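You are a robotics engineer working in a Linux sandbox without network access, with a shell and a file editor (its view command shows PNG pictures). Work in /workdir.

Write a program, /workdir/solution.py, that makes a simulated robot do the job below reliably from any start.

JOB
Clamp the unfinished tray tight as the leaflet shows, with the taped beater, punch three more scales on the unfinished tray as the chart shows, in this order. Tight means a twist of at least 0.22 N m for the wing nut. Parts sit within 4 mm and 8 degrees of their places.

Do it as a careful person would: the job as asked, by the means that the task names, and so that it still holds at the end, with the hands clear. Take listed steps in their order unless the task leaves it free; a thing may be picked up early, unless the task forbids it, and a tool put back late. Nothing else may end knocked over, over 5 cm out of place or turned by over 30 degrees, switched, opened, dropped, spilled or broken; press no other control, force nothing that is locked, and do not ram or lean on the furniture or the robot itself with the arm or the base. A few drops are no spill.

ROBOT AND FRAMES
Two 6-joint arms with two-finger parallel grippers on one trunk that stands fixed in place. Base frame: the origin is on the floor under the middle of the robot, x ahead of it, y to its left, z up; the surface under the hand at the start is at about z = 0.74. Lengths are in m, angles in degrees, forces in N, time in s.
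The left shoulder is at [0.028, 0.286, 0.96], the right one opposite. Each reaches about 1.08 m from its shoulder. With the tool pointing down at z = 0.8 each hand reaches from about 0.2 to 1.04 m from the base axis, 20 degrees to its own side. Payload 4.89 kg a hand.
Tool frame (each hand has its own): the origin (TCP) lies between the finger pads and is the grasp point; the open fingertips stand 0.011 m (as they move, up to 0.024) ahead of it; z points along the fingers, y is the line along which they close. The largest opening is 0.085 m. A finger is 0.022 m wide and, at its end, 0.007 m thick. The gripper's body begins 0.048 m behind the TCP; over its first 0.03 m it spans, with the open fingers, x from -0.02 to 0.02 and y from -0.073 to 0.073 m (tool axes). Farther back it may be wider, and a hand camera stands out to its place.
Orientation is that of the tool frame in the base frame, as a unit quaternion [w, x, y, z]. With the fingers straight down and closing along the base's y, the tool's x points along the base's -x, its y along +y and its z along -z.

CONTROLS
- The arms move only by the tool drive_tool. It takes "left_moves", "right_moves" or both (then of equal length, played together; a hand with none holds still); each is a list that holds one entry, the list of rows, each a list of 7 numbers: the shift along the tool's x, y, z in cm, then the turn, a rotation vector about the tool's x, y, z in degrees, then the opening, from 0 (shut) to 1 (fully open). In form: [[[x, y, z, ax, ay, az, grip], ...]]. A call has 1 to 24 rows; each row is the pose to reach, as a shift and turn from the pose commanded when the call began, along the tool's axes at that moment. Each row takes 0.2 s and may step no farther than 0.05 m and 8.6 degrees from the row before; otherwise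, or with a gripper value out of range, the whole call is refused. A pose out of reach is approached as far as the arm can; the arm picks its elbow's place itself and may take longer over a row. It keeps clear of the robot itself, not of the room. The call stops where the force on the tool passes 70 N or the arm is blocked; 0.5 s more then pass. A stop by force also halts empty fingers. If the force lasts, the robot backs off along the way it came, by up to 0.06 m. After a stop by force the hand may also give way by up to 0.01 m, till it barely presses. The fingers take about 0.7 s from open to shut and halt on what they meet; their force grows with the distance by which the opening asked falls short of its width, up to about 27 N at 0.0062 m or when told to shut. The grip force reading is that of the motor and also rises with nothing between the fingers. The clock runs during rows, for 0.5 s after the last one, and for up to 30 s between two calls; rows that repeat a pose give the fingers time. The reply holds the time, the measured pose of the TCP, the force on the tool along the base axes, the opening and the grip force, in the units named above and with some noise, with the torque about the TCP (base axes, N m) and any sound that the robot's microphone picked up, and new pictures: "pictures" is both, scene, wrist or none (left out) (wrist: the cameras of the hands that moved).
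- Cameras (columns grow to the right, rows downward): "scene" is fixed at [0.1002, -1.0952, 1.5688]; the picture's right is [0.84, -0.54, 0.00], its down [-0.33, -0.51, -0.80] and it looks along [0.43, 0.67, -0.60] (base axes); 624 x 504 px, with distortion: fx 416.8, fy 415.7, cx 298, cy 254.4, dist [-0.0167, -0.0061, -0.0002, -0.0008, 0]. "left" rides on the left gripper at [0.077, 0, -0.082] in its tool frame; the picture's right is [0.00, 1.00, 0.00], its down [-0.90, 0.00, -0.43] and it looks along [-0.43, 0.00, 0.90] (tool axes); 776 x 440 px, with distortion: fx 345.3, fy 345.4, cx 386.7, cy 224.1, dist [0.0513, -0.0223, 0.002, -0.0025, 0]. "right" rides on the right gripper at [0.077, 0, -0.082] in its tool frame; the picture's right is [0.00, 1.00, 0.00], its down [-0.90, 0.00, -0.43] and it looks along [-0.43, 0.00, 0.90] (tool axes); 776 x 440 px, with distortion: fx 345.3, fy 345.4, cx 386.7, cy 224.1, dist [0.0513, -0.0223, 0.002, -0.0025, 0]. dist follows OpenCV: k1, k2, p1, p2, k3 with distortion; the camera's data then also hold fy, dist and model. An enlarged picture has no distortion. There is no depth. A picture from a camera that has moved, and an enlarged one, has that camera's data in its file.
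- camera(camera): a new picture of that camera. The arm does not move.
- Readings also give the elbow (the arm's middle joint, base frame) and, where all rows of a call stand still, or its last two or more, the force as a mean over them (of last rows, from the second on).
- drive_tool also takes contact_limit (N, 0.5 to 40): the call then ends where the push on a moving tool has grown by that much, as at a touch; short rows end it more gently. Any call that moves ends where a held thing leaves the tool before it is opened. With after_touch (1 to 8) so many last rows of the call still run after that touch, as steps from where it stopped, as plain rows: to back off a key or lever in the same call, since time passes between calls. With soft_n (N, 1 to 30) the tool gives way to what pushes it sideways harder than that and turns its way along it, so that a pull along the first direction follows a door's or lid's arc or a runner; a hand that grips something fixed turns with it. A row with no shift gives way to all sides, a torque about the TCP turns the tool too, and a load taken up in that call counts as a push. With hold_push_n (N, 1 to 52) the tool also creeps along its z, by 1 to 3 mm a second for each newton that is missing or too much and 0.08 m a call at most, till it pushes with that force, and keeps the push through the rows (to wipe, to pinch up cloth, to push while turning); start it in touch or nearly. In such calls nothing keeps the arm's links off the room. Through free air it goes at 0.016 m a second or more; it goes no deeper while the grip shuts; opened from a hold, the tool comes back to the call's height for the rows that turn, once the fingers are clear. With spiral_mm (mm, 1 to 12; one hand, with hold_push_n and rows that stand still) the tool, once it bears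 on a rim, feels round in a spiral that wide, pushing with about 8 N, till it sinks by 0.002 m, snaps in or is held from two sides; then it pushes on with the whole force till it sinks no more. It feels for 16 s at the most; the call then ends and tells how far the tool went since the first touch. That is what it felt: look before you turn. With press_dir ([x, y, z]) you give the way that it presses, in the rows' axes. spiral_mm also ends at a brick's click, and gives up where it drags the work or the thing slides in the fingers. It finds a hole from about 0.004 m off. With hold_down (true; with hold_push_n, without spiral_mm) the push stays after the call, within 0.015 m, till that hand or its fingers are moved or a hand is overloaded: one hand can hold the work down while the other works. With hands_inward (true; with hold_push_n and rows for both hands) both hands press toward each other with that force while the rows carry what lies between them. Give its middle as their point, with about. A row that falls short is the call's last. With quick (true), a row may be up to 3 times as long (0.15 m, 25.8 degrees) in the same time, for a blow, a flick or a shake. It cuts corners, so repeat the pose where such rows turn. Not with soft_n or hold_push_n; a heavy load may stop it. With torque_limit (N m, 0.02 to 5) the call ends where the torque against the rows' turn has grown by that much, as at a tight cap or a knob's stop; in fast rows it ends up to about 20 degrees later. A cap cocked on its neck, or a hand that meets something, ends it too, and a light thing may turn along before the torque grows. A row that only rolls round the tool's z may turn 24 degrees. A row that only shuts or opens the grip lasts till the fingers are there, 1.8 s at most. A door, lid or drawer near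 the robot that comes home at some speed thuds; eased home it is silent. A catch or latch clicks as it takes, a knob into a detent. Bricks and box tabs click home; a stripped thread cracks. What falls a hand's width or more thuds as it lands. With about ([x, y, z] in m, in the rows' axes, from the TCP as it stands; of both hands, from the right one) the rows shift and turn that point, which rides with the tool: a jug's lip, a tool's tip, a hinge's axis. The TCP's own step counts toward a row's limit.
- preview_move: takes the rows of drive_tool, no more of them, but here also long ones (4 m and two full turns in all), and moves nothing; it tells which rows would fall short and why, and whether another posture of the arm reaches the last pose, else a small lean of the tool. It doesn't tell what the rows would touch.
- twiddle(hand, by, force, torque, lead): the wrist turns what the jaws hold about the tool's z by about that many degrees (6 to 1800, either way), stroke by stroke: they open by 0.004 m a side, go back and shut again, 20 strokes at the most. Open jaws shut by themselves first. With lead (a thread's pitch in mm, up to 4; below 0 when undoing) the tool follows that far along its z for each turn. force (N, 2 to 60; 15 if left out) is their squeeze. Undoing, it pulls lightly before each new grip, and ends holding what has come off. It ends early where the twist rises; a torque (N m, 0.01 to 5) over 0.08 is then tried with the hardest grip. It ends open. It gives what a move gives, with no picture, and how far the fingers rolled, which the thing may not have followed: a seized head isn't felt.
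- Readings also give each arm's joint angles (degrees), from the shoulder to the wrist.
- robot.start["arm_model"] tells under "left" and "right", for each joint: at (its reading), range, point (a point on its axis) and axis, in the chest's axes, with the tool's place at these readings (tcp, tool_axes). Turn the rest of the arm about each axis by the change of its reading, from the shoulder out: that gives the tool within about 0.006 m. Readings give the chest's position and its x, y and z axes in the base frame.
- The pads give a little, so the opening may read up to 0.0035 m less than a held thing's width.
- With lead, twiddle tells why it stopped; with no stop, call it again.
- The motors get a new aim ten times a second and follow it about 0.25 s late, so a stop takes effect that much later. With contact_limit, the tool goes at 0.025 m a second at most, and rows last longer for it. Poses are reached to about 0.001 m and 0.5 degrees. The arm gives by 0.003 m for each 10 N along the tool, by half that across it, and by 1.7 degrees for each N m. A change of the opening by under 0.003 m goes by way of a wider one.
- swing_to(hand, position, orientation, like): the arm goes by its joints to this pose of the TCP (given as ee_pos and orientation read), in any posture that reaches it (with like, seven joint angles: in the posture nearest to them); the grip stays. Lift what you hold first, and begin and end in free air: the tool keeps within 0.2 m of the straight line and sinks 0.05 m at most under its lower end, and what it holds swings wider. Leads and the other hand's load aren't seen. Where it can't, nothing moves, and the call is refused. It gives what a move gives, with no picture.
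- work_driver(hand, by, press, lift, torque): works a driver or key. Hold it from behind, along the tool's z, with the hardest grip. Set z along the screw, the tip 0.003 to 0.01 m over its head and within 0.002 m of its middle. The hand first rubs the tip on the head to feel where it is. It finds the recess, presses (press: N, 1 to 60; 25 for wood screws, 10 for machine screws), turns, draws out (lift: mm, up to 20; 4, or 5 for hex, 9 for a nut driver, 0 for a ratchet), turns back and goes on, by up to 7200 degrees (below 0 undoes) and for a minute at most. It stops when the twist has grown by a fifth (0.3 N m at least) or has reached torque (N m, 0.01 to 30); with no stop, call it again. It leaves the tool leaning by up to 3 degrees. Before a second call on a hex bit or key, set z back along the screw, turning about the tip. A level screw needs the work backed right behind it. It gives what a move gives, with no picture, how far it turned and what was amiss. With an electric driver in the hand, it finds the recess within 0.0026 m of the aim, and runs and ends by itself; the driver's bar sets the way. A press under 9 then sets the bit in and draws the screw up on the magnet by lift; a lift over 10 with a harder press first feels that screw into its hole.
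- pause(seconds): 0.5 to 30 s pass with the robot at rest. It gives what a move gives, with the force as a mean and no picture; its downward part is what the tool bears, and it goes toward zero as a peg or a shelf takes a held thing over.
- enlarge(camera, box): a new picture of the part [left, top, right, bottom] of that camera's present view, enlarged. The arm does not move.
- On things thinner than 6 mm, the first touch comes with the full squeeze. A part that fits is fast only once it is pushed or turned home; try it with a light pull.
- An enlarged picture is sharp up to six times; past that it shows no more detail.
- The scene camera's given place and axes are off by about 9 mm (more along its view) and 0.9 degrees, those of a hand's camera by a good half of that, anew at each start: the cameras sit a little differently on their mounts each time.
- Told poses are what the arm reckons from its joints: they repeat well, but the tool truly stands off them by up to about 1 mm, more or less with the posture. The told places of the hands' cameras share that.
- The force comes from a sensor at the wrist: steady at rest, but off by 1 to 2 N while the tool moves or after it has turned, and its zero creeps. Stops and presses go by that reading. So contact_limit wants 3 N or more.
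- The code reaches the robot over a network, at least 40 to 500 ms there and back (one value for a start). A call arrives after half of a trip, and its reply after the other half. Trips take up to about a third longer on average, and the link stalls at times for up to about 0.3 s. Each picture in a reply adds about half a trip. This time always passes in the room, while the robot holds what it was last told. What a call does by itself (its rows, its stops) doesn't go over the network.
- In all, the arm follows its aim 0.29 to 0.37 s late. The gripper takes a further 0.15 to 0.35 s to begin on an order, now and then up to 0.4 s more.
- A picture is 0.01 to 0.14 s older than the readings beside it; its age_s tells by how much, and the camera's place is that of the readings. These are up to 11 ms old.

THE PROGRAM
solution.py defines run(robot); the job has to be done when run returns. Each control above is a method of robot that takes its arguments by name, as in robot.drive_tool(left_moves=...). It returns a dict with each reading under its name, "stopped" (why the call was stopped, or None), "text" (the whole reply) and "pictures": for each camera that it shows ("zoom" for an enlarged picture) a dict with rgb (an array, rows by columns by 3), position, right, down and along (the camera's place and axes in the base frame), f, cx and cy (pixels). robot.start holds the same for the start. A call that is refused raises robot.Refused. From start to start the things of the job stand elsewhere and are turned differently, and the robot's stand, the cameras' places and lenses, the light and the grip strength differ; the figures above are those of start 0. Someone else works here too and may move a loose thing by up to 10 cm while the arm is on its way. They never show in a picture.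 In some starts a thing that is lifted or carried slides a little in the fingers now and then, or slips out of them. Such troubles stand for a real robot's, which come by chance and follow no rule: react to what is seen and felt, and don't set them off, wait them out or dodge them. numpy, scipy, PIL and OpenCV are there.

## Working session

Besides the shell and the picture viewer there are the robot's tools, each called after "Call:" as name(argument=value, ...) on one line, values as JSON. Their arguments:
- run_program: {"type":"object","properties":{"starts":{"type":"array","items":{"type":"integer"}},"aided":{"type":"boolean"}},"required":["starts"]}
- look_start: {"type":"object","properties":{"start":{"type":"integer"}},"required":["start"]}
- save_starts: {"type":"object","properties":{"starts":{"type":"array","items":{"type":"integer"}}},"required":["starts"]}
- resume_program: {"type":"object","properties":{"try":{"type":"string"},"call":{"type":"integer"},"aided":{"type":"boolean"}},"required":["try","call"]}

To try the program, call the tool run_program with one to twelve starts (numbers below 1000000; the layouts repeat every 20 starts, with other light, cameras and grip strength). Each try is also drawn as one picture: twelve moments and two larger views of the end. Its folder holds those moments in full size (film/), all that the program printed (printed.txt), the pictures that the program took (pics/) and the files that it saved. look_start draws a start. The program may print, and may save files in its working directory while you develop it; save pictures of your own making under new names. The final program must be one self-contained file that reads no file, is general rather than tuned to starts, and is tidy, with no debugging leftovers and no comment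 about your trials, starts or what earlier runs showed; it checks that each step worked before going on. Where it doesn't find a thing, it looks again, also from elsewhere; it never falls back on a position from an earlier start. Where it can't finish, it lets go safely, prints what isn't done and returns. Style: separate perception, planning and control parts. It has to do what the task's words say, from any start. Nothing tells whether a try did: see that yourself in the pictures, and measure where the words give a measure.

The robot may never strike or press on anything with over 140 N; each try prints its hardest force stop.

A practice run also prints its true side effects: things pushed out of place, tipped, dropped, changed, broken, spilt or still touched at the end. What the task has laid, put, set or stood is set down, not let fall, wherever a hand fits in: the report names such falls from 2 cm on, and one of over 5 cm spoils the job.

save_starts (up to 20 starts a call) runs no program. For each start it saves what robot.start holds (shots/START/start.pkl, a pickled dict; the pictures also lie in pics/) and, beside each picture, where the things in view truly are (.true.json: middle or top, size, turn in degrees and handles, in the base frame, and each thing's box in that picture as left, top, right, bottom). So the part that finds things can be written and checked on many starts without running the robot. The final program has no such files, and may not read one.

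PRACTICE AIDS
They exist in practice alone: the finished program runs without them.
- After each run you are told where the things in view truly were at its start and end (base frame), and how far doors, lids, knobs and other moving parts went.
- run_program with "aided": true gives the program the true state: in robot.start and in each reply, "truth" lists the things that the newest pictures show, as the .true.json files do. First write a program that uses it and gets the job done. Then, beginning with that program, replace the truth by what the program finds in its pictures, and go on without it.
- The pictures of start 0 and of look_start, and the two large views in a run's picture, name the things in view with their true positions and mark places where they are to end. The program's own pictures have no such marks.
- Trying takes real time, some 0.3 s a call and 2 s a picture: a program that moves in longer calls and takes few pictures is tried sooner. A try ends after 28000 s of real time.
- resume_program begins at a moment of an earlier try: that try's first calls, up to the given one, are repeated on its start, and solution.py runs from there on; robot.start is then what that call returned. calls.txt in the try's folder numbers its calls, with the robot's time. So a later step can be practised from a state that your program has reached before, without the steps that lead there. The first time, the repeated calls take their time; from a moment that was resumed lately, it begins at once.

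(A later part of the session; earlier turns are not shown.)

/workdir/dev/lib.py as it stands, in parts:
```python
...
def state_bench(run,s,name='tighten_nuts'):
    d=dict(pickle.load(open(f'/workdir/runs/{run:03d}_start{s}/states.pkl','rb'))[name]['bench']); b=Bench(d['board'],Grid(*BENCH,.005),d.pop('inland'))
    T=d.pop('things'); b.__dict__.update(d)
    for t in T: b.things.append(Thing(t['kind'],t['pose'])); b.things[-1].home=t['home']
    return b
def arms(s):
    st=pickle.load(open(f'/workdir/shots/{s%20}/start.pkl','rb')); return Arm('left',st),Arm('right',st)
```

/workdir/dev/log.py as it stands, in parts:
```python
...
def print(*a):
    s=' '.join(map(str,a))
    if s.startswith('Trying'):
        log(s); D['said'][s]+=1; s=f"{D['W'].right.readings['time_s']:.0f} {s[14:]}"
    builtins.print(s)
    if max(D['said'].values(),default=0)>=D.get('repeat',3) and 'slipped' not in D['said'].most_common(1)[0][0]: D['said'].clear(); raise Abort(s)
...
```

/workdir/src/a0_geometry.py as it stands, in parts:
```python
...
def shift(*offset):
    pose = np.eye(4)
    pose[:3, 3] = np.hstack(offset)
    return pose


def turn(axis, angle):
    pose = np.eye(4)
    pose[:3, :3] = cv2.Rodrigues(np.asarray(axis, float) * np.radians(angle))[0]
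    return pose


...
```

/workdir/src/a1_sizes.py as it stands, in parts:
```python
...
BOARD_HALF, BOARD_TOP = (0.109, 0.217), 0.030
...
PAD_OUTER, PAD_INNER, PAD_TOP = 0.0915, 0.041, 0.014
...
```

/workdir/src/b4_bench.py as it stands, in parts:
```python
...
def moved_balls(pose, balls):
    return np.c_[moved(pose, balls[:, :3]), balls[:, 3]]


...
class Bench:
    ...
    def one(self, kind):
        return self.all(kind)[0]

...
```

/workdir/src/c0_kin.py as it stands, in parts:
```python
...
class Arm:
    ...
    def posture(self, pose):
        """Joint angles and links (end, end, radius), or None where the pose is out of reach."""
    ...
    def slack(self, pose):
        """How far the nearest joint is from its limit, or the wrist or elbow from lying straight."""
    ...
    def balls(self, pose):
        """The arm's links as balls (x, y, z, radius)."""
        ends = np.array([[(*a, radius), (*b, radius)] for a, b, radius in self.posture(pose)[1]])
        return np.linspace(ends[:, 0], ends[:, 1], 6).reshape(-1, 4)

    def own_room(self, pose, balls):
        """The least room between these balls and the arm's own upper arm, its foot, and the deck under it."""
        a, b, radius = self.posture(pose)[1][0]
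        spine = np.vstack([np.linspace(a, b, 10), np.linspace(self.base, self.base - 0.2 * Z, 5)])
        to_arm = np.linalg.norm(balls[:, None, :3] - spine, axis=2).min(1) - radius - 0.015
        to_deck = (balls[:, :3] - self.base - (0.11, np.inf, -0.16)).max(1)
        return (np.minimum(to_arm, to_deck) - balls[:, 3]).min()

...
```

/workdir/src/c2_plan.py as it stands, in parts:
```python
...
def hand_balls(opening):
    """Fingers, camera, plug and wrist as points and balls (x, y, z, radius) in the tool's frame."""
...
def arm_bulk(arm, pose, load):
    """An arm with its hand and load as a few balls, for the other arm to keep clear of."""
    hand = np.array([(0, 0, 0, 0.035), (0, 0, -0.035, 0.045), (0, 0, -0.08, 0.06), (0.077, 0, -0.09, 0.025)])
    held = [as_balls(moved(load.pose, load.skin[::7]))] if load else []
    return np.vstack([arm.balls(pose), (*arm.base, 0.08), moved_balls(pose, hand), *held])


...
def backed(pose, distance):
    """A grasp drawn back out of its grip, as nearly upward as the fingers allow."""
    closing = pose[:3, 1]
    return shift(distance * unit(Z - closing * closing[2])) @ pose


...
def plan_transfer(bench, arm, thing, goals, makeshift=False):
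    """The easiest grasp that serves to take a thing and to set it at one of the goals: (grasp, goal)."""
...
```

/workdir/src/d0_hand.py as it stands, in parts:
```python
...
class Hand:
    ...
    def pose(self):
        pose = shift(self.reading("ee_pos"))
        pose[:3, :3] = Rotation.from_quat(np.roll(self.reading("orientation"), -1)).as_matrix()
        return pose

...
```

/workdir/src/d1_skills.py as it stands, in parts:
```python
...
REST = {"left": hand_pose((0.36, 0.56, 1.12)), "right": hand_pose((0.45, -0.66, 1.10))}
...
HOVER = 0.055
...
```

```bash
cd /workdir; cat src/c2_plan.py; cat dev/log.py; cat dev/lib.py
```

```text
# ---- Routes ---------------------------------------------------------------------------

TRAVEL_ROOM = 0.02


def hand_balls(opening):
    """Fingers, camera, plug and wrist as points and balls (x, y, z, radius) in the tool's frame."""
    half, tip = opening / 2, tip_reach(opening)
    stations = (-0.07, tip - 0.047, tip - 0.006, tip)
    points = [lattice(((0.03, 0.093), (-0.013, 0.013), (-0.108, -0.082)), (6, 3, 3)),
              lattice(((-0.055, -0.03), (-0.02, 0.02), (-0.11, -0.07)), (3, 4, 4)), ring(0.0375, -0.085)]
    for z in tip - np.array([0, 6, 11, 17, 23, 29, 38, 47, 57, 68, 80, 92, 110]) / 1000:
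        wide = np.interp(z, stations, (0.02, 0.0145, 0.011, 0.011))
        outer = np.interp(z, stations, (0.063 + 0.22 * half, half + 0.0315, half + 0.0135, half + 0.008))
        finger = lattice(((-wide, wide), (half if z > -0.046 else 0.007, outer), (z, z)), (4, 5, 1))
        points += [finger, finger * [1, -1, 1]]
    return np.vstack([as_balls(np.vstack(points)), (0, 0, -0.12, 0.0375)])


def arm_bulk(arm, pose, load):
    """An arm with its hand and load as a few balls, for the other arm to keep clear of."""
    hand = np.array([(0, 0, 0, 0.035), (0, 0, -0.035, 0.045), (0, 0, -0.08, 0.06), (0.077, 0, -0.09, 0.025)])
    held = [as_balls(moved(load.pose, load.skin[::7]))] if load else []
    return np.vstack([arm.balls(pose), (*arm.base, 0.08), moved_balls(pose, hand), *held])


def room_at(bench, arm, pose, balls, without=(), sink=0.0):
    """The least room round the arm and these balls of the tool; below zero if the pose is out of reach."""
    if arm.slack(pose) < 0:
        return -1.0
    placed = moved_balls(pose, balls)
    whole = np.vstack([placed, arm.balls(pose)]) - [0, 0, sink, 0]
    return min(bench.room(whole, without), arm.own_room(pose, placed[::4]))


def plan_route(bench, arm, start, goal, balls, centre=0 * Z):
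    """Way points to the goal: up, across at the lowest height that is clear, and down. None if none."""
    def clear(poses):
        return all(room_at(bench, arm, pose, balls, sink=0.015) > TRAVEL_ROOM for pose in poses)

    def detour(ends, outward, straighten):
        poses = arm.glide(*ends, centre=centre)
        middle = poses[(len(poses) - 1) // 2]
        if straighten:
            middle = hand_pose(place_of(middle), arm.attitude(middle)[2])
        return [ends[0], shift(outward * heading(bearing(place_of(middle) - arm.base))) @ middle, ends[1]]

    lowest = min(start[2, 3], goal[2, 3])
    for straighten, outward in itertools.product((False,) if centre.any() else (False, True), (0, 0.1, 0.2, -0.1)):
        for level in np.arange(lowest, max(lowest + 0.1, TABLE + 0.42), 0.025):
            way = [raised(end, max(0.0, level - end[2, 3])) for end in (start, goal)]
            if not clear(way):
                continue
            way = detour(way, outward, straighten) if outward or straighten else way
            poses = [pose for a, b in zip(way, way[1:]) for pose in arm.glide(a, b, 0.025, centre)]
            if min(map(arm.slack, poses)) >= 0 and clear(poses[::4]) and clear(poses):
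                return way + [goal]
    return None


# ---- Grasps ---------------------------------------------------------------------------

Grasp = namedtuple("Grasp", "pose width opening cost give", defaults=(0, 0.006))
SMALL = ("strap", "nut", "punch")

# Pinches as (point, closing axis, width): those to work with, and makeshift ones to lay a thing aside.
PINCHES = {
    "pad": [(0.066 * way + PAD_TOP / 2 * Z, way, 0.051) for way in heading(np.arange(0.0, 360, 45))],
    "strap": [(STRAP_TOP / 2 * Z, Y, 0.024)],
    "nut": [(0.021 * Z, X, 0.0455)],
    "beater": [(BEATER_TOP / 2 * Z - 0.02 * X, Y, 0.047)],
    "punch": [(0.058 * Z, Y, 0.0122)],
}
MAKESHIFTS = {
    "strap": [(STRAP_TOP / 2 * Z, X, 0.066)] + [(STRAP_TOP / 2 * Z + x * X, Y, 0.024) for x in (-0.024, 0.024)],
    "nut": [(0.027 * Z + x * X, Y, 0.0056) for x in (-0.021, 0.021)] + [(0.008 * Z, Y, 0.019)],
    "punch": [(z * Z, Y, 0.0122) for z in (0.032, 0.045, 0.072, 0.085)],
    "beater": [(BEATER_TOP / 2 * Z + x * X, unit(Y + slope * Z), 0.047 + 0.02 * abs(slope))
               for x in (0.02, -0.01, 0.05) for slope in (0, -0.25, 0.25)]
              + [(BEATER_TOP / 2 * Z + 0.02 * X, Z, 0.030)],
}
HANDY_YAWS = {"beater": (-45, 0, 45), "tray": (-135, -90), "punch": (150, 180, 210)}


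def pinch_pose(point, closing, lean, width, floor):
    """The tool pose that pinches this point from above, with the fingertips just off the floor."""
    along = moved(turn(closing, lean), unit(closing * closing[2] - Z))
    pose = np.eye(4)
    pose[:3, :3] = np.c_[np.cross(closing, along), closing, along]
    corner = 0.011 * abs(pose[2, 0]) + width / 2 * abs(closing[2])
    depth = min(0.015, (point[2] - floor - 0.0025 - corner) / -along[2])
    return shift(point + (depth - tip_reach(width)) * along) @ pose


def grasps(thing, makeshift=False):
    """The ways to take hold of a thing as it lies, each with the tool's pose in the thing's frame."""
    if thing.kind == "tray":
        for angle, roll in itertools.product(np.arange(0.0, 360, 10), (90, -90)):
            rim = hand_pose(0.150 * heading(angle) + 0.036 * Z, angle + 180, 58) @ turn(Z, roll)
            yield Grasp(rim @ shift(0, 0, 0.0125), 0.006, 0.017)
        return
    floor = moved(thing.pose, thing.skin)[:, 2].min()
    most = 30 if makeshift else 10 if thing.kind == "beater" else 20
    leans = range(-most, most + 1, 10) if tilt_of(thing.pose) < 20 else range(-60, 61, 5)
    pinches = [(*pinch, 0) for pinch in PINCHES[thing.kind]]
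    pinches += [(*pinch, 5) for pinch in MAKESHIFTS.get(thing.kind, ()) if makeshift]
    for (point, axis, width, cost), flip in itertools.product(pinches, (1, -1)):
        closing = flip * thing.pose[:3, :3] @ axis
        if abs(closing[2]) > 0.7 or (thing.kind == "beater" and flip < 0 and not makeshift):
            continue
        for lean in leans:
            pose = inverse(thing.pose) @ pinch_pose(moved(thing.pose, point), closing, lean, width, floor)
            yield Grasp(pose, width, min(width + 0.018, FULL_OPENING), cost)
            yield Grasp(pose, width, width + 0.008, cost + 2)
    if makeshift and thing.kind in SMALL:
        yield from loose_grasps(thing, floor)


def loose_grasps(thing, floor):
    """Grasps from any side, for a small part in a tight place. It turns as the fingers shut on it."""
    skin = moved(thing.pose, thing.skin) - thing.middle()
    for closing, lean in itertools.product(heading(np.arange(0.0, 360, 15)), (0, 20, 35, 50, 62)):
        span = np.ptp(skin[abs(skin @ np.cross(closing, Z)) < 0.014 + lean / 1500] @ closing)
        if span + 0.008 <= FULL_OPENING:
            pose = pinch_pose(thing.middle(), closing, lean, max(span - 0.02, 0.012), floor)
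            yield Grasp(inverse(thing.pose) @ pose, span, span + 0.008, 15, span - 0.003)


def backed(pose, distance):
    """A grasp drawn back out of its grip, as nearly upward as the fingers allow."""
    closing = pose[:3, 1]
    return shift(distance * unit(Z - closing * closing[2])) @ pose


def strain(arm, pose):
    """How awkward a pose is for the arm: much lean, a wound wrist, joints near their limits."""
    slack = min(arm.slack(pose), arm.slack(raised(backed(pose, 0.05), 0.05)))
    if slack < 1:
        return np.inf
    return (180 - tilt_of(pose)) / 10 + max(0.0, 20 - slack) / 6 + abs(arm.posture(pose)[0][5]) / 120


def lane(pose):
    """The way from a grasp to free air."""
    poses = [backed(pose, distance) for distance in (0, 0.015, 0.03, 0.055)]
    return poses + [raised(poses[-1], 0.025), raised(poses[-1], 0.05)]


def lane_room(bench, arm, grasp, place, thing):
    """The least room round the open hand on its lane, with the thing at this place."""
    least, balls = np.inf, hand_balls(grasp.opening)
    for pose in lane(place @ grasp.pose):
        least = min(least, room_at(bench, arm, pose, balls, (thing,)))
        if least < 0:
            break
    return least


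def comes_free(bench, thing, grasp):
    """Whether a small part that is drawn out along the lane gets past all that is over it."""
    skin = moved_balls(inverse(grasp.pose), as_balls(thing.skin))
    return all(bench.room(moved_balls(pose, skin), (thing,)) > 0.001 for pose in lane(thing.pose @ grasp.pose)[3:])


def plan_transfer(bench, arm, thing, goals, makeshift=False):
    """The easiest grasp that serves to take a thing and to set it at one of the goals: (grasp, goal)."""
    options, rooms = [], {}

    def room(grasp, place):
        if (id(grasp), id(place)) not in rooms:
            rooms[id(grasp), id(place)] = lane_room(bench, arm, grasp, place, thing)
        return rooms[id(grasp), id(place)]

    for grasp in list(grasps(thing, makeshift)):
        cost = grasp.cost + strain(arm, thing.pose @ grasp.pose)
        if cost < np.inf and room(grasp, thing.pose) > 0:
            if thing.kind not in SMALL or comes_free(bench, thing, grasp):
                options += [(cost + strain(arm, goal @ grasp.pose) + apart(thing.pose, goal)[1] / 180, grasp, goal)
                            for goal in goals]
    options = sorted((option for option in options if option[0] < np.inf), key=lambda option: option[0])
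    for wanted, extra_cost in ((0.008, 4), (0.004, np.inf), (0.0015, np.inf if makeshift else 0)):
        for cost, grasp, goal in options:
            if cost - options[0][0] < extra_cost and room(grasp, thing.pose) > wanted < room(grasp, goal):
                if plan_carry(bench, arm, thing, grasp, goal):
                    return grasp, goal
                rooms[id(grasp), id(goal)] = -1.0
    return None


def loaded_balls(thing, hold, width):
    return np.vstack([hand_balls(width), as_balls(moved(hold, thing.skin))])


def plan_carry(bench, arm, thing, grasp, goal):
    hold = inverse(grasp.pose)
    return plan_route(bench.after({thing: None}), arm, thing.pose @ grasp.pose, goal @ grasp.pose,
                      loaded_balls(thing, hold, grasp.width), place_of(hold))


def any_yaw(pose, step=30):
    return [pose @ turn(Z, yaw) for yaw in range(0, 360, step)]


def free_spots(benches, thing, size):
    """Places on the table near a thing that have room for this size on each of these benches."""
    spots = Grid(*BENCH, 0.03).points(TABLE).reshape(-1, 3)
    free = benches[0].from_edge(spots) > size + 0.04
    for bench, height in itertools.product(benches, (0.005, 0.06)):
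        free &= bench.gaps(spots + height * Z, (thing,)) > size + 0.045
        free &= spots[:, 0] < bench.fronts.min() - size - 0.06
    return [shift(spot) for spot in sorted(spots[free], key=lambda spot: level_gap(spot, thing.middle()))]


def aside_goals(benches, thing, upright):
    """Poses on free spots of the table for a thing, either set right or lying as it does."""
    lying = RESTS.get(thing.kind, [UPRIGHT])[0] if upright else thing.pose
    lying = shift(-moved(lying, thing.skin).mean(0)) @ lying
    lying = raised(lying, -moved(lying, thing.skin)[:, 2].min())
    yaws = HANDY_YAWS[thing.kind] if upright and thing.kind in HANDY_YAWS else range(0, 360, 45)
    spots = free_spots(benches, thing, max(BULKS[thing.kind]))[:27:13]
    return [spot @ turn(Z, yaw) @ lying for spot in spots for yaw in yaws]


def dumping_poses(bench, thing, tool):
    """Tool poses that bring a held thing's middle onto free spots of the table. The punch is laid flat."""
    tips = [turn(tool[:3, 1], angle) for angle in ((90, -90) if is_standing(thing.kind, thing.pose) else (0,))]
    tool = max((tip @ shift(-thing.middle()) @ tool for tip in tips), key=tilt_of)
    spots = free_spots([bench], thing, np.ptp(thing.skin, axis=0).max() / 2)[::5]
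    return [spot @ turn(Z, yaw) @ tool for spot in spots for yaw in (0, -50, 50, -100, 100, -150, 150)]


def spots_near(bench, thing, pose):
    """This place on the table and places up to 3 cm beside it, as far as they are free."""
    spots = [pose @ shift(0, offset, 0) for offset in (0, 0.01, -0.01, 0.02, -0.02, 0.03, -0.03)]
    return [spot for spot in spots if bench.from_edge(place_of(spot))[0] > 0.015
            and bench.gaps(moved(spot, thing.skin), (thing,)).min() > -0.003]


def entry_height(bench, thing, goal):
    """How far over its goal a thing is still well clear of all that it has to pass on its way down."""
    skin = moved_balls(goal, as_balls(thing.skin))
    heights = np.arange(0.008, 0.2, 0.003)
    return next((height for height in heights if bench.room(skin + [0, 0, height, 0], (thing,)) > 0.02), 0.2)


def viewpoints(target, distance, yaw):
    """Tool poses from which the hand's camera looks at the target from about this side."""
    for extra, pitch in itertools.product((0, 25, -25), (25, 10, 40, -10)):
        yield hand_pose(target, yaw + extra, pitch - 25.5) @ shift(-moved(CAMERA, distance * Z))


def search_places(bench, thing):
    """Where to look for a lost thing: under its last known place, then over the rest of the table."""
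    last = np.r_[thing.middle()[:2], TABLE]
    places = Grid(bench.board[:2, 3] - (0.08, 0.9), bench.board[:2, 3] + (0.3, 0.3), 0.28).points(TABLE)
    return [last] + sorted((place for place in places.reshape(-1, 3) if bench.from_edge(place)[0] > 0.05),
                           key=lambda place: level_gap(place, last))



# ================= DEV ONLY =================
import pickle, time, traceback
np.set_printoptions(precision=4,suppress=True,linewidth=200)
D=dict(n=0,views={},truth=[],log=[],W=None)
def log(*a,show=False):
    t=D['W'].right.readings['time_s'] if D['W'] else 0
    s=f'{t:6.1f} '+' '.join(str(x) for x in a); D['log'].append(s)
    if show: print(s)
def ps(T): return f'({T[0,3]*1000:.1f},{T[1,3]*1000:.1f},{T[2,3]*1000:.1f} y{yaw_of(T):.1f} t{tilt_of(T):.1f})'
def terr(th):
    c=[t for t in D['truth'] if th.kind in t['name']]
    if not c: return 'no truth'
    t=min(c,key=lambda t:np.linalg.norm(t['centre']-th.middle()))
    return f"err{((th.middle()-t['centre'])*1000).round(1)} yaw{wrap(yaw_of(th.pose)-t['yaw'],180 if th.kind in('nut','strap') else 360):.1f} tilt {tilt_of(th.pose):.1f}/{t['tilt']}"
class Spy:
    def __init__(s,r): s.r=r; s.start=r.start; s.Refused=r.Refused
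    def __getattr__(s,n):
        def f(**k):
            if D.get('over'): raise Abort('time')
            D['n']+=1; o=getattr(s.r,n)(**k)
            if o.get('time_s',0)>D.get('cap',1500): D['over']=1
            if n in('camera','enlarge'): D['truth']=o.get('truth') or []; D['pic']=list(o['pictures'].values())[0]
            ex=[l for l in o['text'].split('\n') if l.startswith('heard')]
            if o.get('stopped') or ex: log('   call',D['n'],[x for x in k if 'moves' not in x],(o['stopped'] or '')[:110],ex or '')
            return o
        return f
def patch(cls,name,after=None,before=None):
    f=getattr(cls,name)
    def g(*a,**k):
        if before: before(*a,**k)
        r=None
        try: r=f(*a,**k); return r
        except Trouble as e: r='!'+str(e); raise
        finally:
            if after: after(r,*a,**k)
    setattr(cls,name,g)
def keep(v,h,*a,**k):
    p=dict(D['pic']); p['rgb']=cv2.imencode('.png',np.asarray(p['rgb'],np.uint8))[1]
    D['views'][D['n']]=dict(pic=p,args=(h.reading('ee_pos'),h.width,h.mount,h.wood),side=h.side,truth=D['truth'],things=[(t.kind,t.pose) for t in D['W'].bench.things] if D['W'].bench else [])
patch(Worker,'__init__',lambda r,w,*a:D.update(W=w))
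patch(Hand,'view',keep)
patch(Worker,'survey',lambda r,w:log('survey',r,*[f'{t.kind}{"LOST" if t.lost else ps(t.pose)}' for t in w.bench.things],'fronts',(np.percentile(w.bench.fronts,[0,100])-w.bench.board[0,3]).round(3)))
patch(Worker,'measure_studs',lambda r,w:log('studs',r,*map(ps,w.bench.studs),ps(w.bench.board)))
patch(Worker,'confirm',lambda r,w,h,t:log(' confirm',D['n'],t.kind,f'{D.get("score",0):.2f}',ps(t.pose),terr(t),r or ''))
patch(Worker,'look_at_load',lambda r,w,h:log(' load',D['n'],h.load.kind,'slid',(1000*(h.hold-D['hold'])[:3,3]).round(1),f'{apart(h.hold,D["hold"])[1]:.1f}',terr(h.load)),lambda w,h:D.update(hold=h.hold))
patch(Worker,'seize',lambda r,w,h,t,g:log('take',D['n'],t.kind,ps(h.pose),'w',h.width,'cost',g.cost,r or ''))
patch(Worker,'put',lambda r,w,h,g,*a:log('put',D['n'],ps(g),r or ''))
patch(Worker,'search',lambda r,w,h,t:log('search',D['n'],t.kind,ps(t.pose),terr(t),r or ''))
patch(Hand,'touch',lambda r,h,g,*a,**k:log('  touch',r,'left',(1000*(h.pose-g)[:3,3]).round(1),'F',h.reading('ft_force')))
patch(Clamping,'reach_nut',lambda r,c,n,*a:log(' nut',D['n'],r,terr(n)))
patch(Clamping,'run_down',lambda r,c,n,s:log('run_down',D['n'],r,f'{(n.pose[2,3]-s[2,3])*1000:.1f}'))
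patch(Clamping,'tighten',lambda r,c,n,s,m:log('tighten',D['n'],r,m,'|',*D.pop('tq',[])))
def _dr(r,h,ch,*a,**k):
    if h.opening==.028 and len(ch)>2: D.setdefault('tq',[]).append(f"{yaw_of(h.pose):.0f}:{h.reading('ft_torque')[2]:.2f}")
    elif k.get('torque_limit'): log('  roll',f'{yaw_of(h.pose):.1f}','w',h.width,'F',h.reading('ft_force'),'T',h.reading('ft_torque'))
patch(Hand,'drive',_dr)
_refit=recheck
def recheck(*a,**k):
    r=_refit(*a,**k); D['score']=r[0]; return r
_run=run
def run(robot):
    t0=time.process_time()
    try: (globals().get('experiment') or _run)(Spy(robot))
    except Abort: log('ABORT',show=True)
    except Exception as e: log('EXC',traceback.format_exc()); print('EXC',traceback.extract_tb(e.__traceback__)[-1].name,repr(e)[:150])
    log('end calls',D['n'],f'cpu {time.process_time()-t0:.0f}',show=True)
    open('log.txt','w').write('\n'.join(D['log'])+'\n'); pickle.dump(D['views'],open('views.pkl','wb')); pickle.dump(D['states'],open('states.pkl','wb'))
patch(Worker,'inspect',lambda r,w,h,t,g:log(' inspect',D['n'],t.kind,f'{D.get("score",0):.2f}','LOST' if t.lost else ps(t.pose),terr(t),r or ''))
_examine=examine
def examine(*a,**k):
    r=_examine(*a,**k); D['score']=r[0]; return r
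import builtins,collections
D['said']=collections.Counter(); D['states']={}
class Abort(BaseException): pass
def print(*a):
    s=' '.join(map(str,a))
    if s.startswith('Trying'):
        log(s); D['said'][s]+=1; s=f"{D['W'].right.readings['time_s']:.0f} {s[14:]}"
    builtins.print(s)
    if max(D['said'].values(),default=0)>=D.get('repeat',3) and 'slipped' not in D['said'].most_common(1)[0][0]: D['said'].clear(); raise Abort(s)
def checkpoint(name):
    w=D['W']; b=dict(w.bench.__dict__); b['things']=[dict(kind=t.kind,home=t.home,pose=t.pose,held=t.held,lost=t.lost) for t in w.bench.things]; b.pop('grid'); b['inland']=b['inland']>0
    D['states'][name]=dict(n=D['n'],bench=b,hands={h.side:dict(opening=h.opening,mount=h.mount,wood=h.wood,hold=h.hold,held_width=h.held_width,load=h.load and h.load.kind) for h in(w.left,w.right)})
    log('== checkpoint',name,D['n'])
for _n in('lay_tray','start_nuts','tighten_nuts'): patch(Clamping,_n,lambda r,c,_n=_n:checkpoint(_n))
_lp=locate_punch
def locate_punch(pose,view,slot):
    r=_lp(pose,view,slot); t=Thing('punch',r[1]); L=D['W'].left
    D['views'][D['n']]['extra']=dict(holder=L.pose,width=L.width,slot=slot)
    log(' punch',D['n'],f'{r[0]:.2f}','off',(1000*(inverse(slot)@r[1])[:3,3]).round(1),'moved',(1000*(r[1]-pose)[:3,3]@slot[:3,:3]).round(1),'tie',(1000*(view.pose-view.tool@CAMERA@D['W'].right.mount)[:2,3]).round(1),terr(t),'F',L.reading('ft_force'))
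    return r
_cw=cut_width
def cut_width(v,s):
    r=_cw(v,s); log(' cut',D['n'],f'{r*1000:.2f}'); D['views'][D['n']].setdefault('extra',dict(cut=s)); return r
patch(Punching,'strike',lambda r,p,s:log('strike',D['n'],r or ''))
patch(Punching,'take_tools',lambda r,p:checkpoint('tools%d'%D['n']))
_rs=read_spin
def read_spin(p,v):
    r=_rs(p,v); log(' spin',D['n'],r); D['views'][D['n']]['extra']=dict(spin=r); return r
import glob,pickle,time,sys,os
import numpy as np
np.set_printoptions(precision=4,suppress=True,linewidth=170)
for _f in sorted(glob.glob('/workdir/src/*.py')): exec(compile(open(_f).read(),_f,'exec'))
S37=[20,21,22,23,26,29,30,31,32,33,35,38]
def raw37(s): return pickle.load(open(f'/workdir/runs/037_start{s}/o.pkl','rb'))
def load37(s):
    d=raw37(s); m=pickle.load(open(f'/workdir/runs/037_start{s}/mount.pkl','rb'))
    return {n:View(p,p['tool'][:3,3],p['width'],m['left' if n in('l0','l1') else 'right']) for n,p in d.items() if n!='truth'},d
def u8(a,lo=0,hi=255):
    a=np.clip((np.asarray(a,float)-lo)/(hi-lo)*255,0,255).astype(np.uint8); return np.ascontiguousarray(np.dstack([a]*3) if a.ndim==2 else a)
def mont(ims,cols,name='a',W=1600,labels=None):
    w=W//cols; h=int(max(i.shape[0]/i.shape[1] for i in ims)*w); out=[]
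    for k,i in enumerate(ims):
        i=cv2.resize(u8(i),(w,int(w*i.shape[0]/i.shape[1])),interpolation=cv2.INTER_AREA if i.shape[1]>w else cv2.INTER_LINEAR); o=np.zeros((h,w,3),np.uint8); o[:len(i)]=i[:h]
        if labels: cv2.putText(o,str(labels[k]),(3,14),0,.45,(0,255,0),1)
        out.append(o)
    while len(out)%cols: out.append(out[0]*0)
    cv2.imwrite(f'/workdir/view/{name}.png',np.vstack([np.hstack(out[i:i+cols]) for i in range(0,len(out),cols)])[...,::-1])
def dots(im,px,c=(0,255,0),r=1):
    for p in np.reshape(px,(-1,2)):
        if abs(p).max()<5000: cv2.circle(im,(int(p[0]*16),int(p[1]*16)),int(r*16),c,-1,cv2.LINE_AA,4)
    return im
def load37(s):
    d=raw37(s); m=pickle.load(open(f'/workdir/runs/037_start{s}/mount.pkl','rb'))
    V={n:View(p,p['tool'][:3,3],p['width'],m['left' if n in('l0','l1') else 'right']) for n,p in d.items() if n!='truth'}
    w=wood_tint([V[f'r{i}'] for i in range(8)]); wl=wood_tint([V['l0'],V['l1']])
    for n,v in V.items(): v.wood=wl if n in('l0','l1') else w
    return V,d
def tpose(t): return shift(t['centre'][:2],t['foot_top_z'][0])@turn(Z,t['yaw'])
def draw(v,shape,pose,im=None,c=(0,255,0),r=1,crop=None):
    im=u8(v.rgb*(.6+.4*v.clear[...,None])) if im is None else im; P=[]
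    for cue,p,n in shape.outline(pose,v): P.append(v.project(moved(pose,p))); dots(im,P[-1],c,r)
    if crop and P:
        P=np.vstack(P); m=(P.min(0)+P.max(0))/2; h=int(np.ptp(P,axis=0).max()*crop); im=cv2.getRectSubPix(im,(h,h),tuple(map(float,m)))
    return im
import json
def true_bench(s):
    th={}
    for c in ['scene','left','right']:
        for t in json.load(open(f'/workdir/shots/{s}/pics/000_{c}.true.json'))['things']: th[(t['name'],str(t.get('centre')))]=t
    T=[t for t in th.values() if t['name'].split()[-1] in BULKS]
    P=[t for t in T if 'punch' in t['name']]
    if not P: return None,None
    P=P[0]['centre']; B=shift(P[0]-.184,P[1]-.16,TABLE); g=Grid(*BENCH,.005); x,y=g.xy[...,0],g.xy[...,1]
    b=Bench(B,g,(x>B[0,3]-.2)&(x<B[0,3]+.58)&(y<B[1,3]+.34)); b.block=shift(P[:2],TABLE); b.things=[Thing(t['name'].split()[-1],tpose(t)) for t in T]
    b.note_tall_things((x>B[0,3]+.58)|((x>B[0,3]+.36)&(abs(y-B[1,3])<.22)))
    return b,pickle.load(open(f'/workdir/shots/{s}/start.pkl','rb'))
def runviews(run,s):
    d=pickle.load(open(f'/workdir/runs/{run:03d}_start{s}/views.pkl','rb')); out={}
    for n,e in d.items():
        p=dict(e['pic']); p['rgb']=cv2.imdecode(p['rgb'],1); v=View(p,*e['args']); v.truth=e['truth']; v.things=e['things']; v.side=e['side']; v.extra=e.get('extra'); out[n]=v
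    return out
def vtruth(v,kind,near=None):
    c=[t for t in v.truth if kind in t['name']]; near=place_of(v.tool) if near is None else near
    return min(c,key=lambda t:np.linalg.norm(t['centre']-near))

def loadpv(f='pv44.pkl'):
    out={}
    for k,d in pickle.load(open('/workdir/dev/'+f,'rb')).items():
        v=View.__new__(View); v.__dict__.update(d); v.rgb=v.rgb.astype(np.float32); out[k]=v
    return out
def survey_views(run,s):
    V=runviews(run,s); sv=list(V.values())[:10]; st=pickle.load(open(f'/workdir/runs/{run:03d}_start{s}/states.pkl','rb'))
    ms={}
    for n,e in pickle.load(open(f'/workdir/runs/{run:03d}_start{s}/views.pkl','rb')).items():
        if e['args'][2] is not None: ms.setdefault(e['side'],e['args'][2:])
    sv=[v for v in sv if v.side in ms]
    for v in sv: v.wood=ms[v.side][1]; v.set_mount(ms[v.side][0])
    return sv,st,V
def state_bench(run,s,name='tighten_nuts'):
    d=dict(pickle.load(open(f'/workdir/runs/{run:03d}_start{s}/states.pkl','rb'))[name]['bench']); b=Bench(d['board'],Grid(*BENCH,.005),d.pop('inland'))
    T=d.pop('things'); b.__dict__.update(d)
    for t in T: b.things.append(Thing(t['kind'],t['pose'])); b.things[-1].home=t['home']
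    return b
def arms(s):
    st=pickle.load(open(f'/workdir/shots/{s%20}/start.pkl','rb')); return Arm('left',st),Arm('right',st)
```

```bash
cd /workdir; tail -32 runs/046_start60/log.txt | cut -c1-220; cat src/c0_kin.py; cat dev/ed.py
```

```text
  99.9  confirm 35 pad 0.88 (688.6,-205.3,740.0 y-0.5 t0.0) err[-0.4  0.7  0. ] yaw167.5 tilt 0.0/0 
 104.2   touch False left [-0.  -0.3 -0.1] F [ 0.5 -0.2  0.5]
 106.2 take 38 pad (687.9,-271.5,763.3 y179.9 t179.7) w 0.0521 cost 0 
 111.2  load 41 pad slid [ 0.2 -0.7 -0. ] 0.0 err[-0.2  0.   0.5] yaw167.0 tilt 0.4/0
 112.9    call 43 ['contact_limit'] stopped in row 12 (right hand): the force on the tool changed by as much as was asked; the commanded pose now  
 116.0   touch True left [-0.3 -0.2  8.7] F [-0.4  0.  -1.8]
 119.1  confirm 46 pad 0.86 (454.3,-130.2,770.0 y0.0 t0.0) err[-0.7  0.8  0. ] yaw167.0 tilt 0.0/0 
 119.1 put 46 (454.5,-129.7,770.0 y0.0 t0.0) 
 124.9  confirm 48 strap 0.88 (311.3,-108.8,740.0 y54.8 t0.0) err[-0.7  0.2  0. ] yaw-0.2 tilt 0.0/0 
 129.1   touch False left [ 0.1  0.2 -0.1] F [-0.2  0.  -0.2]
 130.5 take 51 strap (297.7,-128.3,766.4 y-125.1 t179.9) w 0.024 cost 7 
 137.4  load 54 strap slid [-0.2 -0.2  0. ] 0.0 err[-0.3  0.8 -0.3] yaw0.1 tilt 0.5/0
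 139.2    call 56 ['contact_limit'] stopped in row 7 (right hand): the force on the tool changed by as much as was asked; the commanded pose now l 
 141.2   touch True left [ 0.7 -0.1  7.8] F [-0.3  0.5  0.7]
 144.3  confirm 59 strap 0.85 (700.3,-289.9,740.0 y0.2 t0.0) err[0.3 0.1 0. ] yaw0.2 tilt 0.0/0 
 144.3 put 59 (700.0,-290.0,740.0 y0.0 t0.0) 
 151.6  confirm 62 tray 1.15 (706.1,-602.5,740.0 y170.7 t0.0) err[0.1 0.5 0. ] yaw0.7 tilt 0.0/0 
 155.9   touch False left [-0.2 -0.3  0. ] F [-0.4 -0.5 -0.2]
 157.6 take 65 tray (600.4,-693.7,768.5 y131.0 t122.8) w 0.006 cost 0 
 174.3    call 71 ['contact_limit'] stopped in row 15 (right hand): the force on the tool changed by as much as was asked; the commanded pose now  
 177.9   touch True left [0.2 0.5 8.1] F [-0.3  0.4 -3.6]
 192.2  inspect 78 tray 1.36 (442.2,-119.6,787.2 y-88.3 t1.6) err[0.6 1.  1.2] yaw0.7 tilt 1.6/2 
 192.2 put 78 (454.5,-129.7,784.0 y-90.0 t0.0) 
 199.7 take 80 tray (345.2,36.8,912.6 y-148.6 t123.3) w 0.0173 cost 0 !the right hand fell short of its goal
 199.7 Trying again: the right hand fell short of its goal.
 205.0 take 83 tray (344.5,36.9,913.0 y-147.7 t123.5) w 0.0173 cost 0 !the right hand fell short of its goal
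 205.0 Trying again: the right hand fell short of its goal.
 210.5 take 86 tray (345.1,36.7,910.6 y-148.4 t123.4) w 0.0173 cost 0 !the right hand fell short of its goal
 210.5 Trying again: the right hand fell short of its goal.
 210.5 == checkpoint lay_tray 86
 210.5 ABORT
 210.5 end calls 86 cpu 41
# ======================================================================================
# Planning
# ======================================================================================


class Arm:
    """The build of one arm: where its links are, and what its joints read, for a tool pose."""

    UPPER, FORE, SIDE_STEP, WRIST_STEP, WRIST_TO_TOOL = 0.425, 0.392, 0.134, 0.100, 0.242

    def __init__(self, side, start):
        model = start["arm_model"][side]
        self.sign = 1 if side == "right" else -1
        self.base = np.add(model["point"][0], start["chest position"])
        self.ranges = np.delete(np.array(model["range"]), 2, axis=0)

    def posture(self, pose):
        """Joint angles and links (end, end, radius), or None where the pose is out of reach."""
        wrist = moved(pose, -self.WRIST_TO_TOOL * Z)
        if level_gap(wrist, self.base) < self.SIDE_STEP + 0.05:
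            return None
        offset = np.degrees(np.arcsin(self.SIDE_STEP / level_gap(wrist, self.base)))
        swing = bearing(wrist - self.base) - self.sign * offset
        ahead, side = heading(swing), self.sign * heading(swing + 90)
        tool_x, tool_z = pose[:3, 0], pose[:3, 2]
        step = unit(np.cross(tool_z, self.sign * side))
        knuckle = wrist - self.WRIST_STEP * step
        cuff = knuckle - self.SIDE_STEP * side
        out, up = (cuff - self.base) @ ahead, cuff[2] - self.base[2]
        fold = (out ** 2 + up ** 2 - self.UPPER ** 2 - self.FORE ** 2) / (2 * self.UPPER * self.FORE)
        if abs(fold) >= 1:
            return None
        bend = np.arccos(fold)
        lift = np.arctan2(out, up) - np.arctan2(self.FORE * np.sin(bend), self.UPPER + self.FORE * fold)
        pitch = lift + bend + np.arctan2(step[2], step @ ahead)
        roll = self.sign * np.arctan2(step @ pose[:3, 1], -step @ tool_x)
        joints = np.r_[self.sign * swing, np.degrees([lift, bend, pitch, np.arccos(tool_z @ side), roll])]
        elbow = self.base + self.UPPER * (np.sin(lift) * ahead + np.cos(lift) * Z)
        links = [(self.base + 0.138 * side, elbow + 0.138 * side, 0.062), (elbow, cuff, 0.045),
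                 (cuff - 0.02 * side, knuckle, 0.048), (knuckle - 0.025 * step, wrist, 0.048),
                 (wrist - 0.025 * tool_z, wrist + 0.09 * tool_z, 0.045)]
        return joints, links

    def slack(self, pose):
        """How far the nearest joint is from its limit, or the wrist or elbow from lying straight."""
        posture = self.posture(pose)
        if posture is None:
            return -1.0
        joints = posture[0]
        limits = np.minimum(joints - self.ranges[:, 0], self.ranges[:, 1] - joints)
        return min(limits.min() - 6, joints[2] - 15, joints[4] - 18, 162 - joints[4])

    def balls(self, pose):
        """The arm's links as balls (x, y, z, radius)."""
        ends = np.array([[(*a, radius), (*b, radius)] for a, b, radius in self.posture(pose)[1]])
        return np.linspace(ends[:, 0], ends[:, 1], 6).reshape(-1, 4)

    def own_room(self, pose, balls):
        """The least room between these balls and the arm's own upper arm, its foot, and the deck under it."""
        a, b, radius = self.posture(pose)[1][0]
        spine = np.vstack([np.linspace(a, b, 10), np.linspace(self.base, self.base - 0.2 * Z, 5)])
        to_arm = np.linalg.norm(balls[:, None, :3] - spine, axis=2).min(1) - radius - 0.015
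        to_deck = (balls[:, :3] - self.base - (0.11, np.inf, -0.16)).max(1)
        return (np.minimum(to_arm, to_deck) - balls[:, 3]).min()

    def attitude(self, pose):
        """The tool's lean (two angles) and its yaw, counted so that the wrist never winds past its stop."""
        lean = unit(np.cross(-Z, pose[:3, 2])) * (180 - tilt_of(pose))
        yaw = yaw_of(turn(lean, -1) @ pose @ DOWN)
        posture = self.posture(pose)
        wound = 0.0 if posture is None else self.sign * (posture[0][0] - posture[0][5])
        return np.r_[moved(turn(Z, -yaw), lean)[:2], wound + wrap(yaw - wound)]

    def glide(self, start, goal, step=0.04, centre=0 * Z):
        """Poses from start to goal, eased in and out, with the tool's point centre on a straight line."""
        first, change = self.attitude(start), self.attitude(goal) - self.attitude(start)
        origin, line = moved(start, centre), moved(goal, centre) - moved(start, centre)
        swing = np.linalg.norm(change[:2]) + abs(change[2])
        length = np.linalg.norm(line) + np.radians(swing) * np.linalg.norm(centre)
        count = int(np.ceil(max(length / step, swing / min(7.5, 3 + 120 * step))))
        poses = []
        for share in (np.arange(count) + 0.5) / count if count > 1 else ():
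            lean_x, lean_y, yaw = first + share * change
            poses.append(shift(origin + share * line) @ turn(Z, yaw) @ turn([lean_x, lean_y, 0], 1)
                         @ DOWN @ shift(-centre))
        return poses + [goal]


def sub(f,a,b,n=1):
    import glob
    p=glob.glob(f'/workdir/src/{f}*')[0]; s=open(p).read()
    assert s.count(a)>=1,('missing',f,a[:60]); assert n!=1 or s.count(a)==1,('many',f,a[:60])
    open(p,'w').write(s.replace(a,b))
def between(f,a,b,new):
    import glob
    p=glob.glob(f'/workdir/src/{f}*')[0]; s=open(p).read(); i=s.index(a); j=s.index(b,i+1) if b else len(s)
    open(p,'w').write(s[:i]+new+s[j:])
```

```bash
cd /workdir; sed -n '64,86p' runs/046_start60/calls.txt | cut -c1-260; ls runs/046_start60 runs/046_start60/film; cat src/a0_geometry.py | sed -n 15,109p
```

```text
64 155.9 s drive_tool
65 157.6 s drive_tool
66 162.9 s drive_tool
67 166.4 s drive_tool
68 167.6 s drive_tool
69 169.2 s drive_tool
70 174.3 s drive_tool
71 177.9 s drive_tool
72 179.2 s drive_tool
73 181.0 s drive_tool
74 186.3 s drive_tool
75 188.2 s drive_tool
76 188.3 s enlarge
77 192.2 s drive_tool
78 192.2 s enlarge
79 197.8 s drive_tool
80 199.7 s drive_tool
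81 200.7 s drive_tool
82 203.0 s drive_tool
83 205.0 s drive_tool
84 205.9 s drive_tool
85 208.5 s drive_tool
86 210.5 s drive_tool
runs/046_start60:
calls.txt
film
film.png
log.txt
pics
printed.txt
solution.py
states.pkl
views.pkl

runs/046_start60/film:
00_0s.png
01_13s.png
02_26s.png
03_43s.png
04_81s.png
05_100s.png
06_119s.png
07_136s.png
08_153s.png
09_174s.png
10_198s.png
11_210s.png
from scipy.ndimage import map_coordinates, minimum_filter1d
from scipy.optimize import least_squares
from scipy.spatial.distance import cdist
from scipy.spatial.transform import Rotation

# ======================================================================================
# Geometry
# ======================================================================================

X, Y, Z = np.eye(3)
DOWN = np.diag([-1.0, 1.0, -1.0, 1.0])


def unit(v):
    return v / np.maximum(np.linalg.norm(v, axis=-1, keepdims=True), 1e-12)


def wrap(angle, period=360.0):
    return (angle + period / 2) % period - period / 2


def heading(angle):
    """The level unit vector(s) at this angle from the x axis."""
    a = np.radians(angle)
    return np.stack([np.cos(a), np.sin(a), np.zeros_like(a)], -1)


def bearing(v):
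    return float(np.degrees(np.arctan2(v[1], v[0])))


def shift(*offset):
    pose = np.eye(4)
    pose[:3, 3] = np.hstack(offset)
    return pose


def turn(axis, angle):
    pose = np.eye(4)
    pose[:3, :3] = cv2.Rodrigues(np.asarray(axis, float) * np.radians(angle))[0]
    return pose


def screw(motion):
    """The pose that six numbers stand for: a shift, and a rotation vector in radians."""
    return shift(motion[:3]) @ turn(motion[3:], np.degrees(1.0))


def inverse(pose):
    return np.linalg.inv(pose)


def moved(pose, points):
    return np.asarray(points, float) @ pose[:3, :3].T + pose[:3, 3]


def place_of(pose):
    return pose[:3, 3].copy()


def yaw_of(pose):
    return bearing(pose[:3, 0])


def tilt_of(pose):
    return float(np.degrees(np.arccos(np.clip(pose[2, 2], -1, 1))))


def turn_of(pose):
    return Rotation.from_matrix(pose[:3, :3]).as_rotvec(degrees=True)


def apart(a, b):
    """Distance and angle between two poses."""
    return np.linalg.norm(a[:3, 3] - b[:3, 3]), np.linalg.norm(turn_of(inverse(a) @ b))


def is_near(a, b, distance, angle):
    gap, twist = apart(a, b)
    return gap <= distance and twist <= angle


def level_gap(a, b):
    return float(np.hypot(a[0] - b[0], a[1] - b[1]))


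def raised(pose, height):
    return shift(0, 0, height) @ pose


def hand_pose(place, yaw=0.0, lean=0.0):
    """A tool pose with the fingers down, then leant so that they point toward the yaw."""
    return shift(place) @ turn(Z, yaw) @ turn(Y, -lean) @ DOWN
```

View /workdir/runs/046_start60/film/11_210s.png

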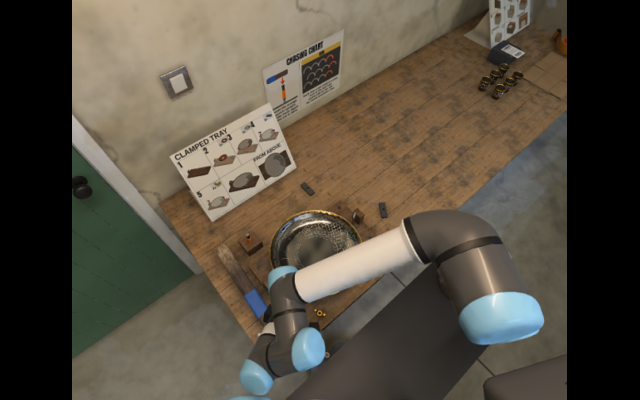

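```bash
cd /workdir/dev; export OMP_NUM_THREADS=1; cat > t20.py <<'E'
from lib import *
b=state_bench(46,60,'lay_tray'); L,R=arms(60)
tray=b.one('tray'); seat=b.board @ shift(0, 0, BOARD_TOP + PAD_TOP) @ turn(Z, -90)
g,goal=plan_transfer(b,R,tray,[seat])
p=backed(tray.pose@g.pose,HOVER); print(p, R.posture(p)[0], R.slack(p), R.own_room(p,moved_balls(p,hand_balls(.017))), R.balls(p)[::5].round(3))
print(L.balls(REST['left'])[::5].round(3))
A=R.balls(p);B=arm_bulk(L,REST['left'],None); print((cdist(A[:,:3],B[:,:3])-A[:,3:]-B[:,3]).min())
E
python t20.py
```

```text
[[-0.8505 -0.2943  0.436   0.345 ]
 [-0.526   0.4673 -0.7106  0.0371]
 [ 0.0054 -0.8337 -0.5522  0.8507]
 [ 0.      0.      0.      1.    ]] [ 62.2565  37.6934  92.1079  92.1581 135.7796  46.7344] 26.220418970147364 0.08511982997988368 [[-0.062 -0.356  0.96   0.062]
 [-0.038 -0.31   1.027  0.062]
 [-0.014 -0.264  1.095  0.062]
 [ 0.011 -0.218  1.162  0.062]
 [ 0.035 -0.172  1.229  0.062]
 [ 0.059 -0.126  1.296  0.062]]
[[0.164 0.329 0.96  0.062]
 [0.139 0.301 1.036 0.062]
 [0.114 0.272 1.112 0.062]
 [0.09  0.244 1.188 0.062]
 [0.065 0.216 1.265 0.062]
 [0.04  0.187 1.341 0.062]]
0.015151776669926703
```

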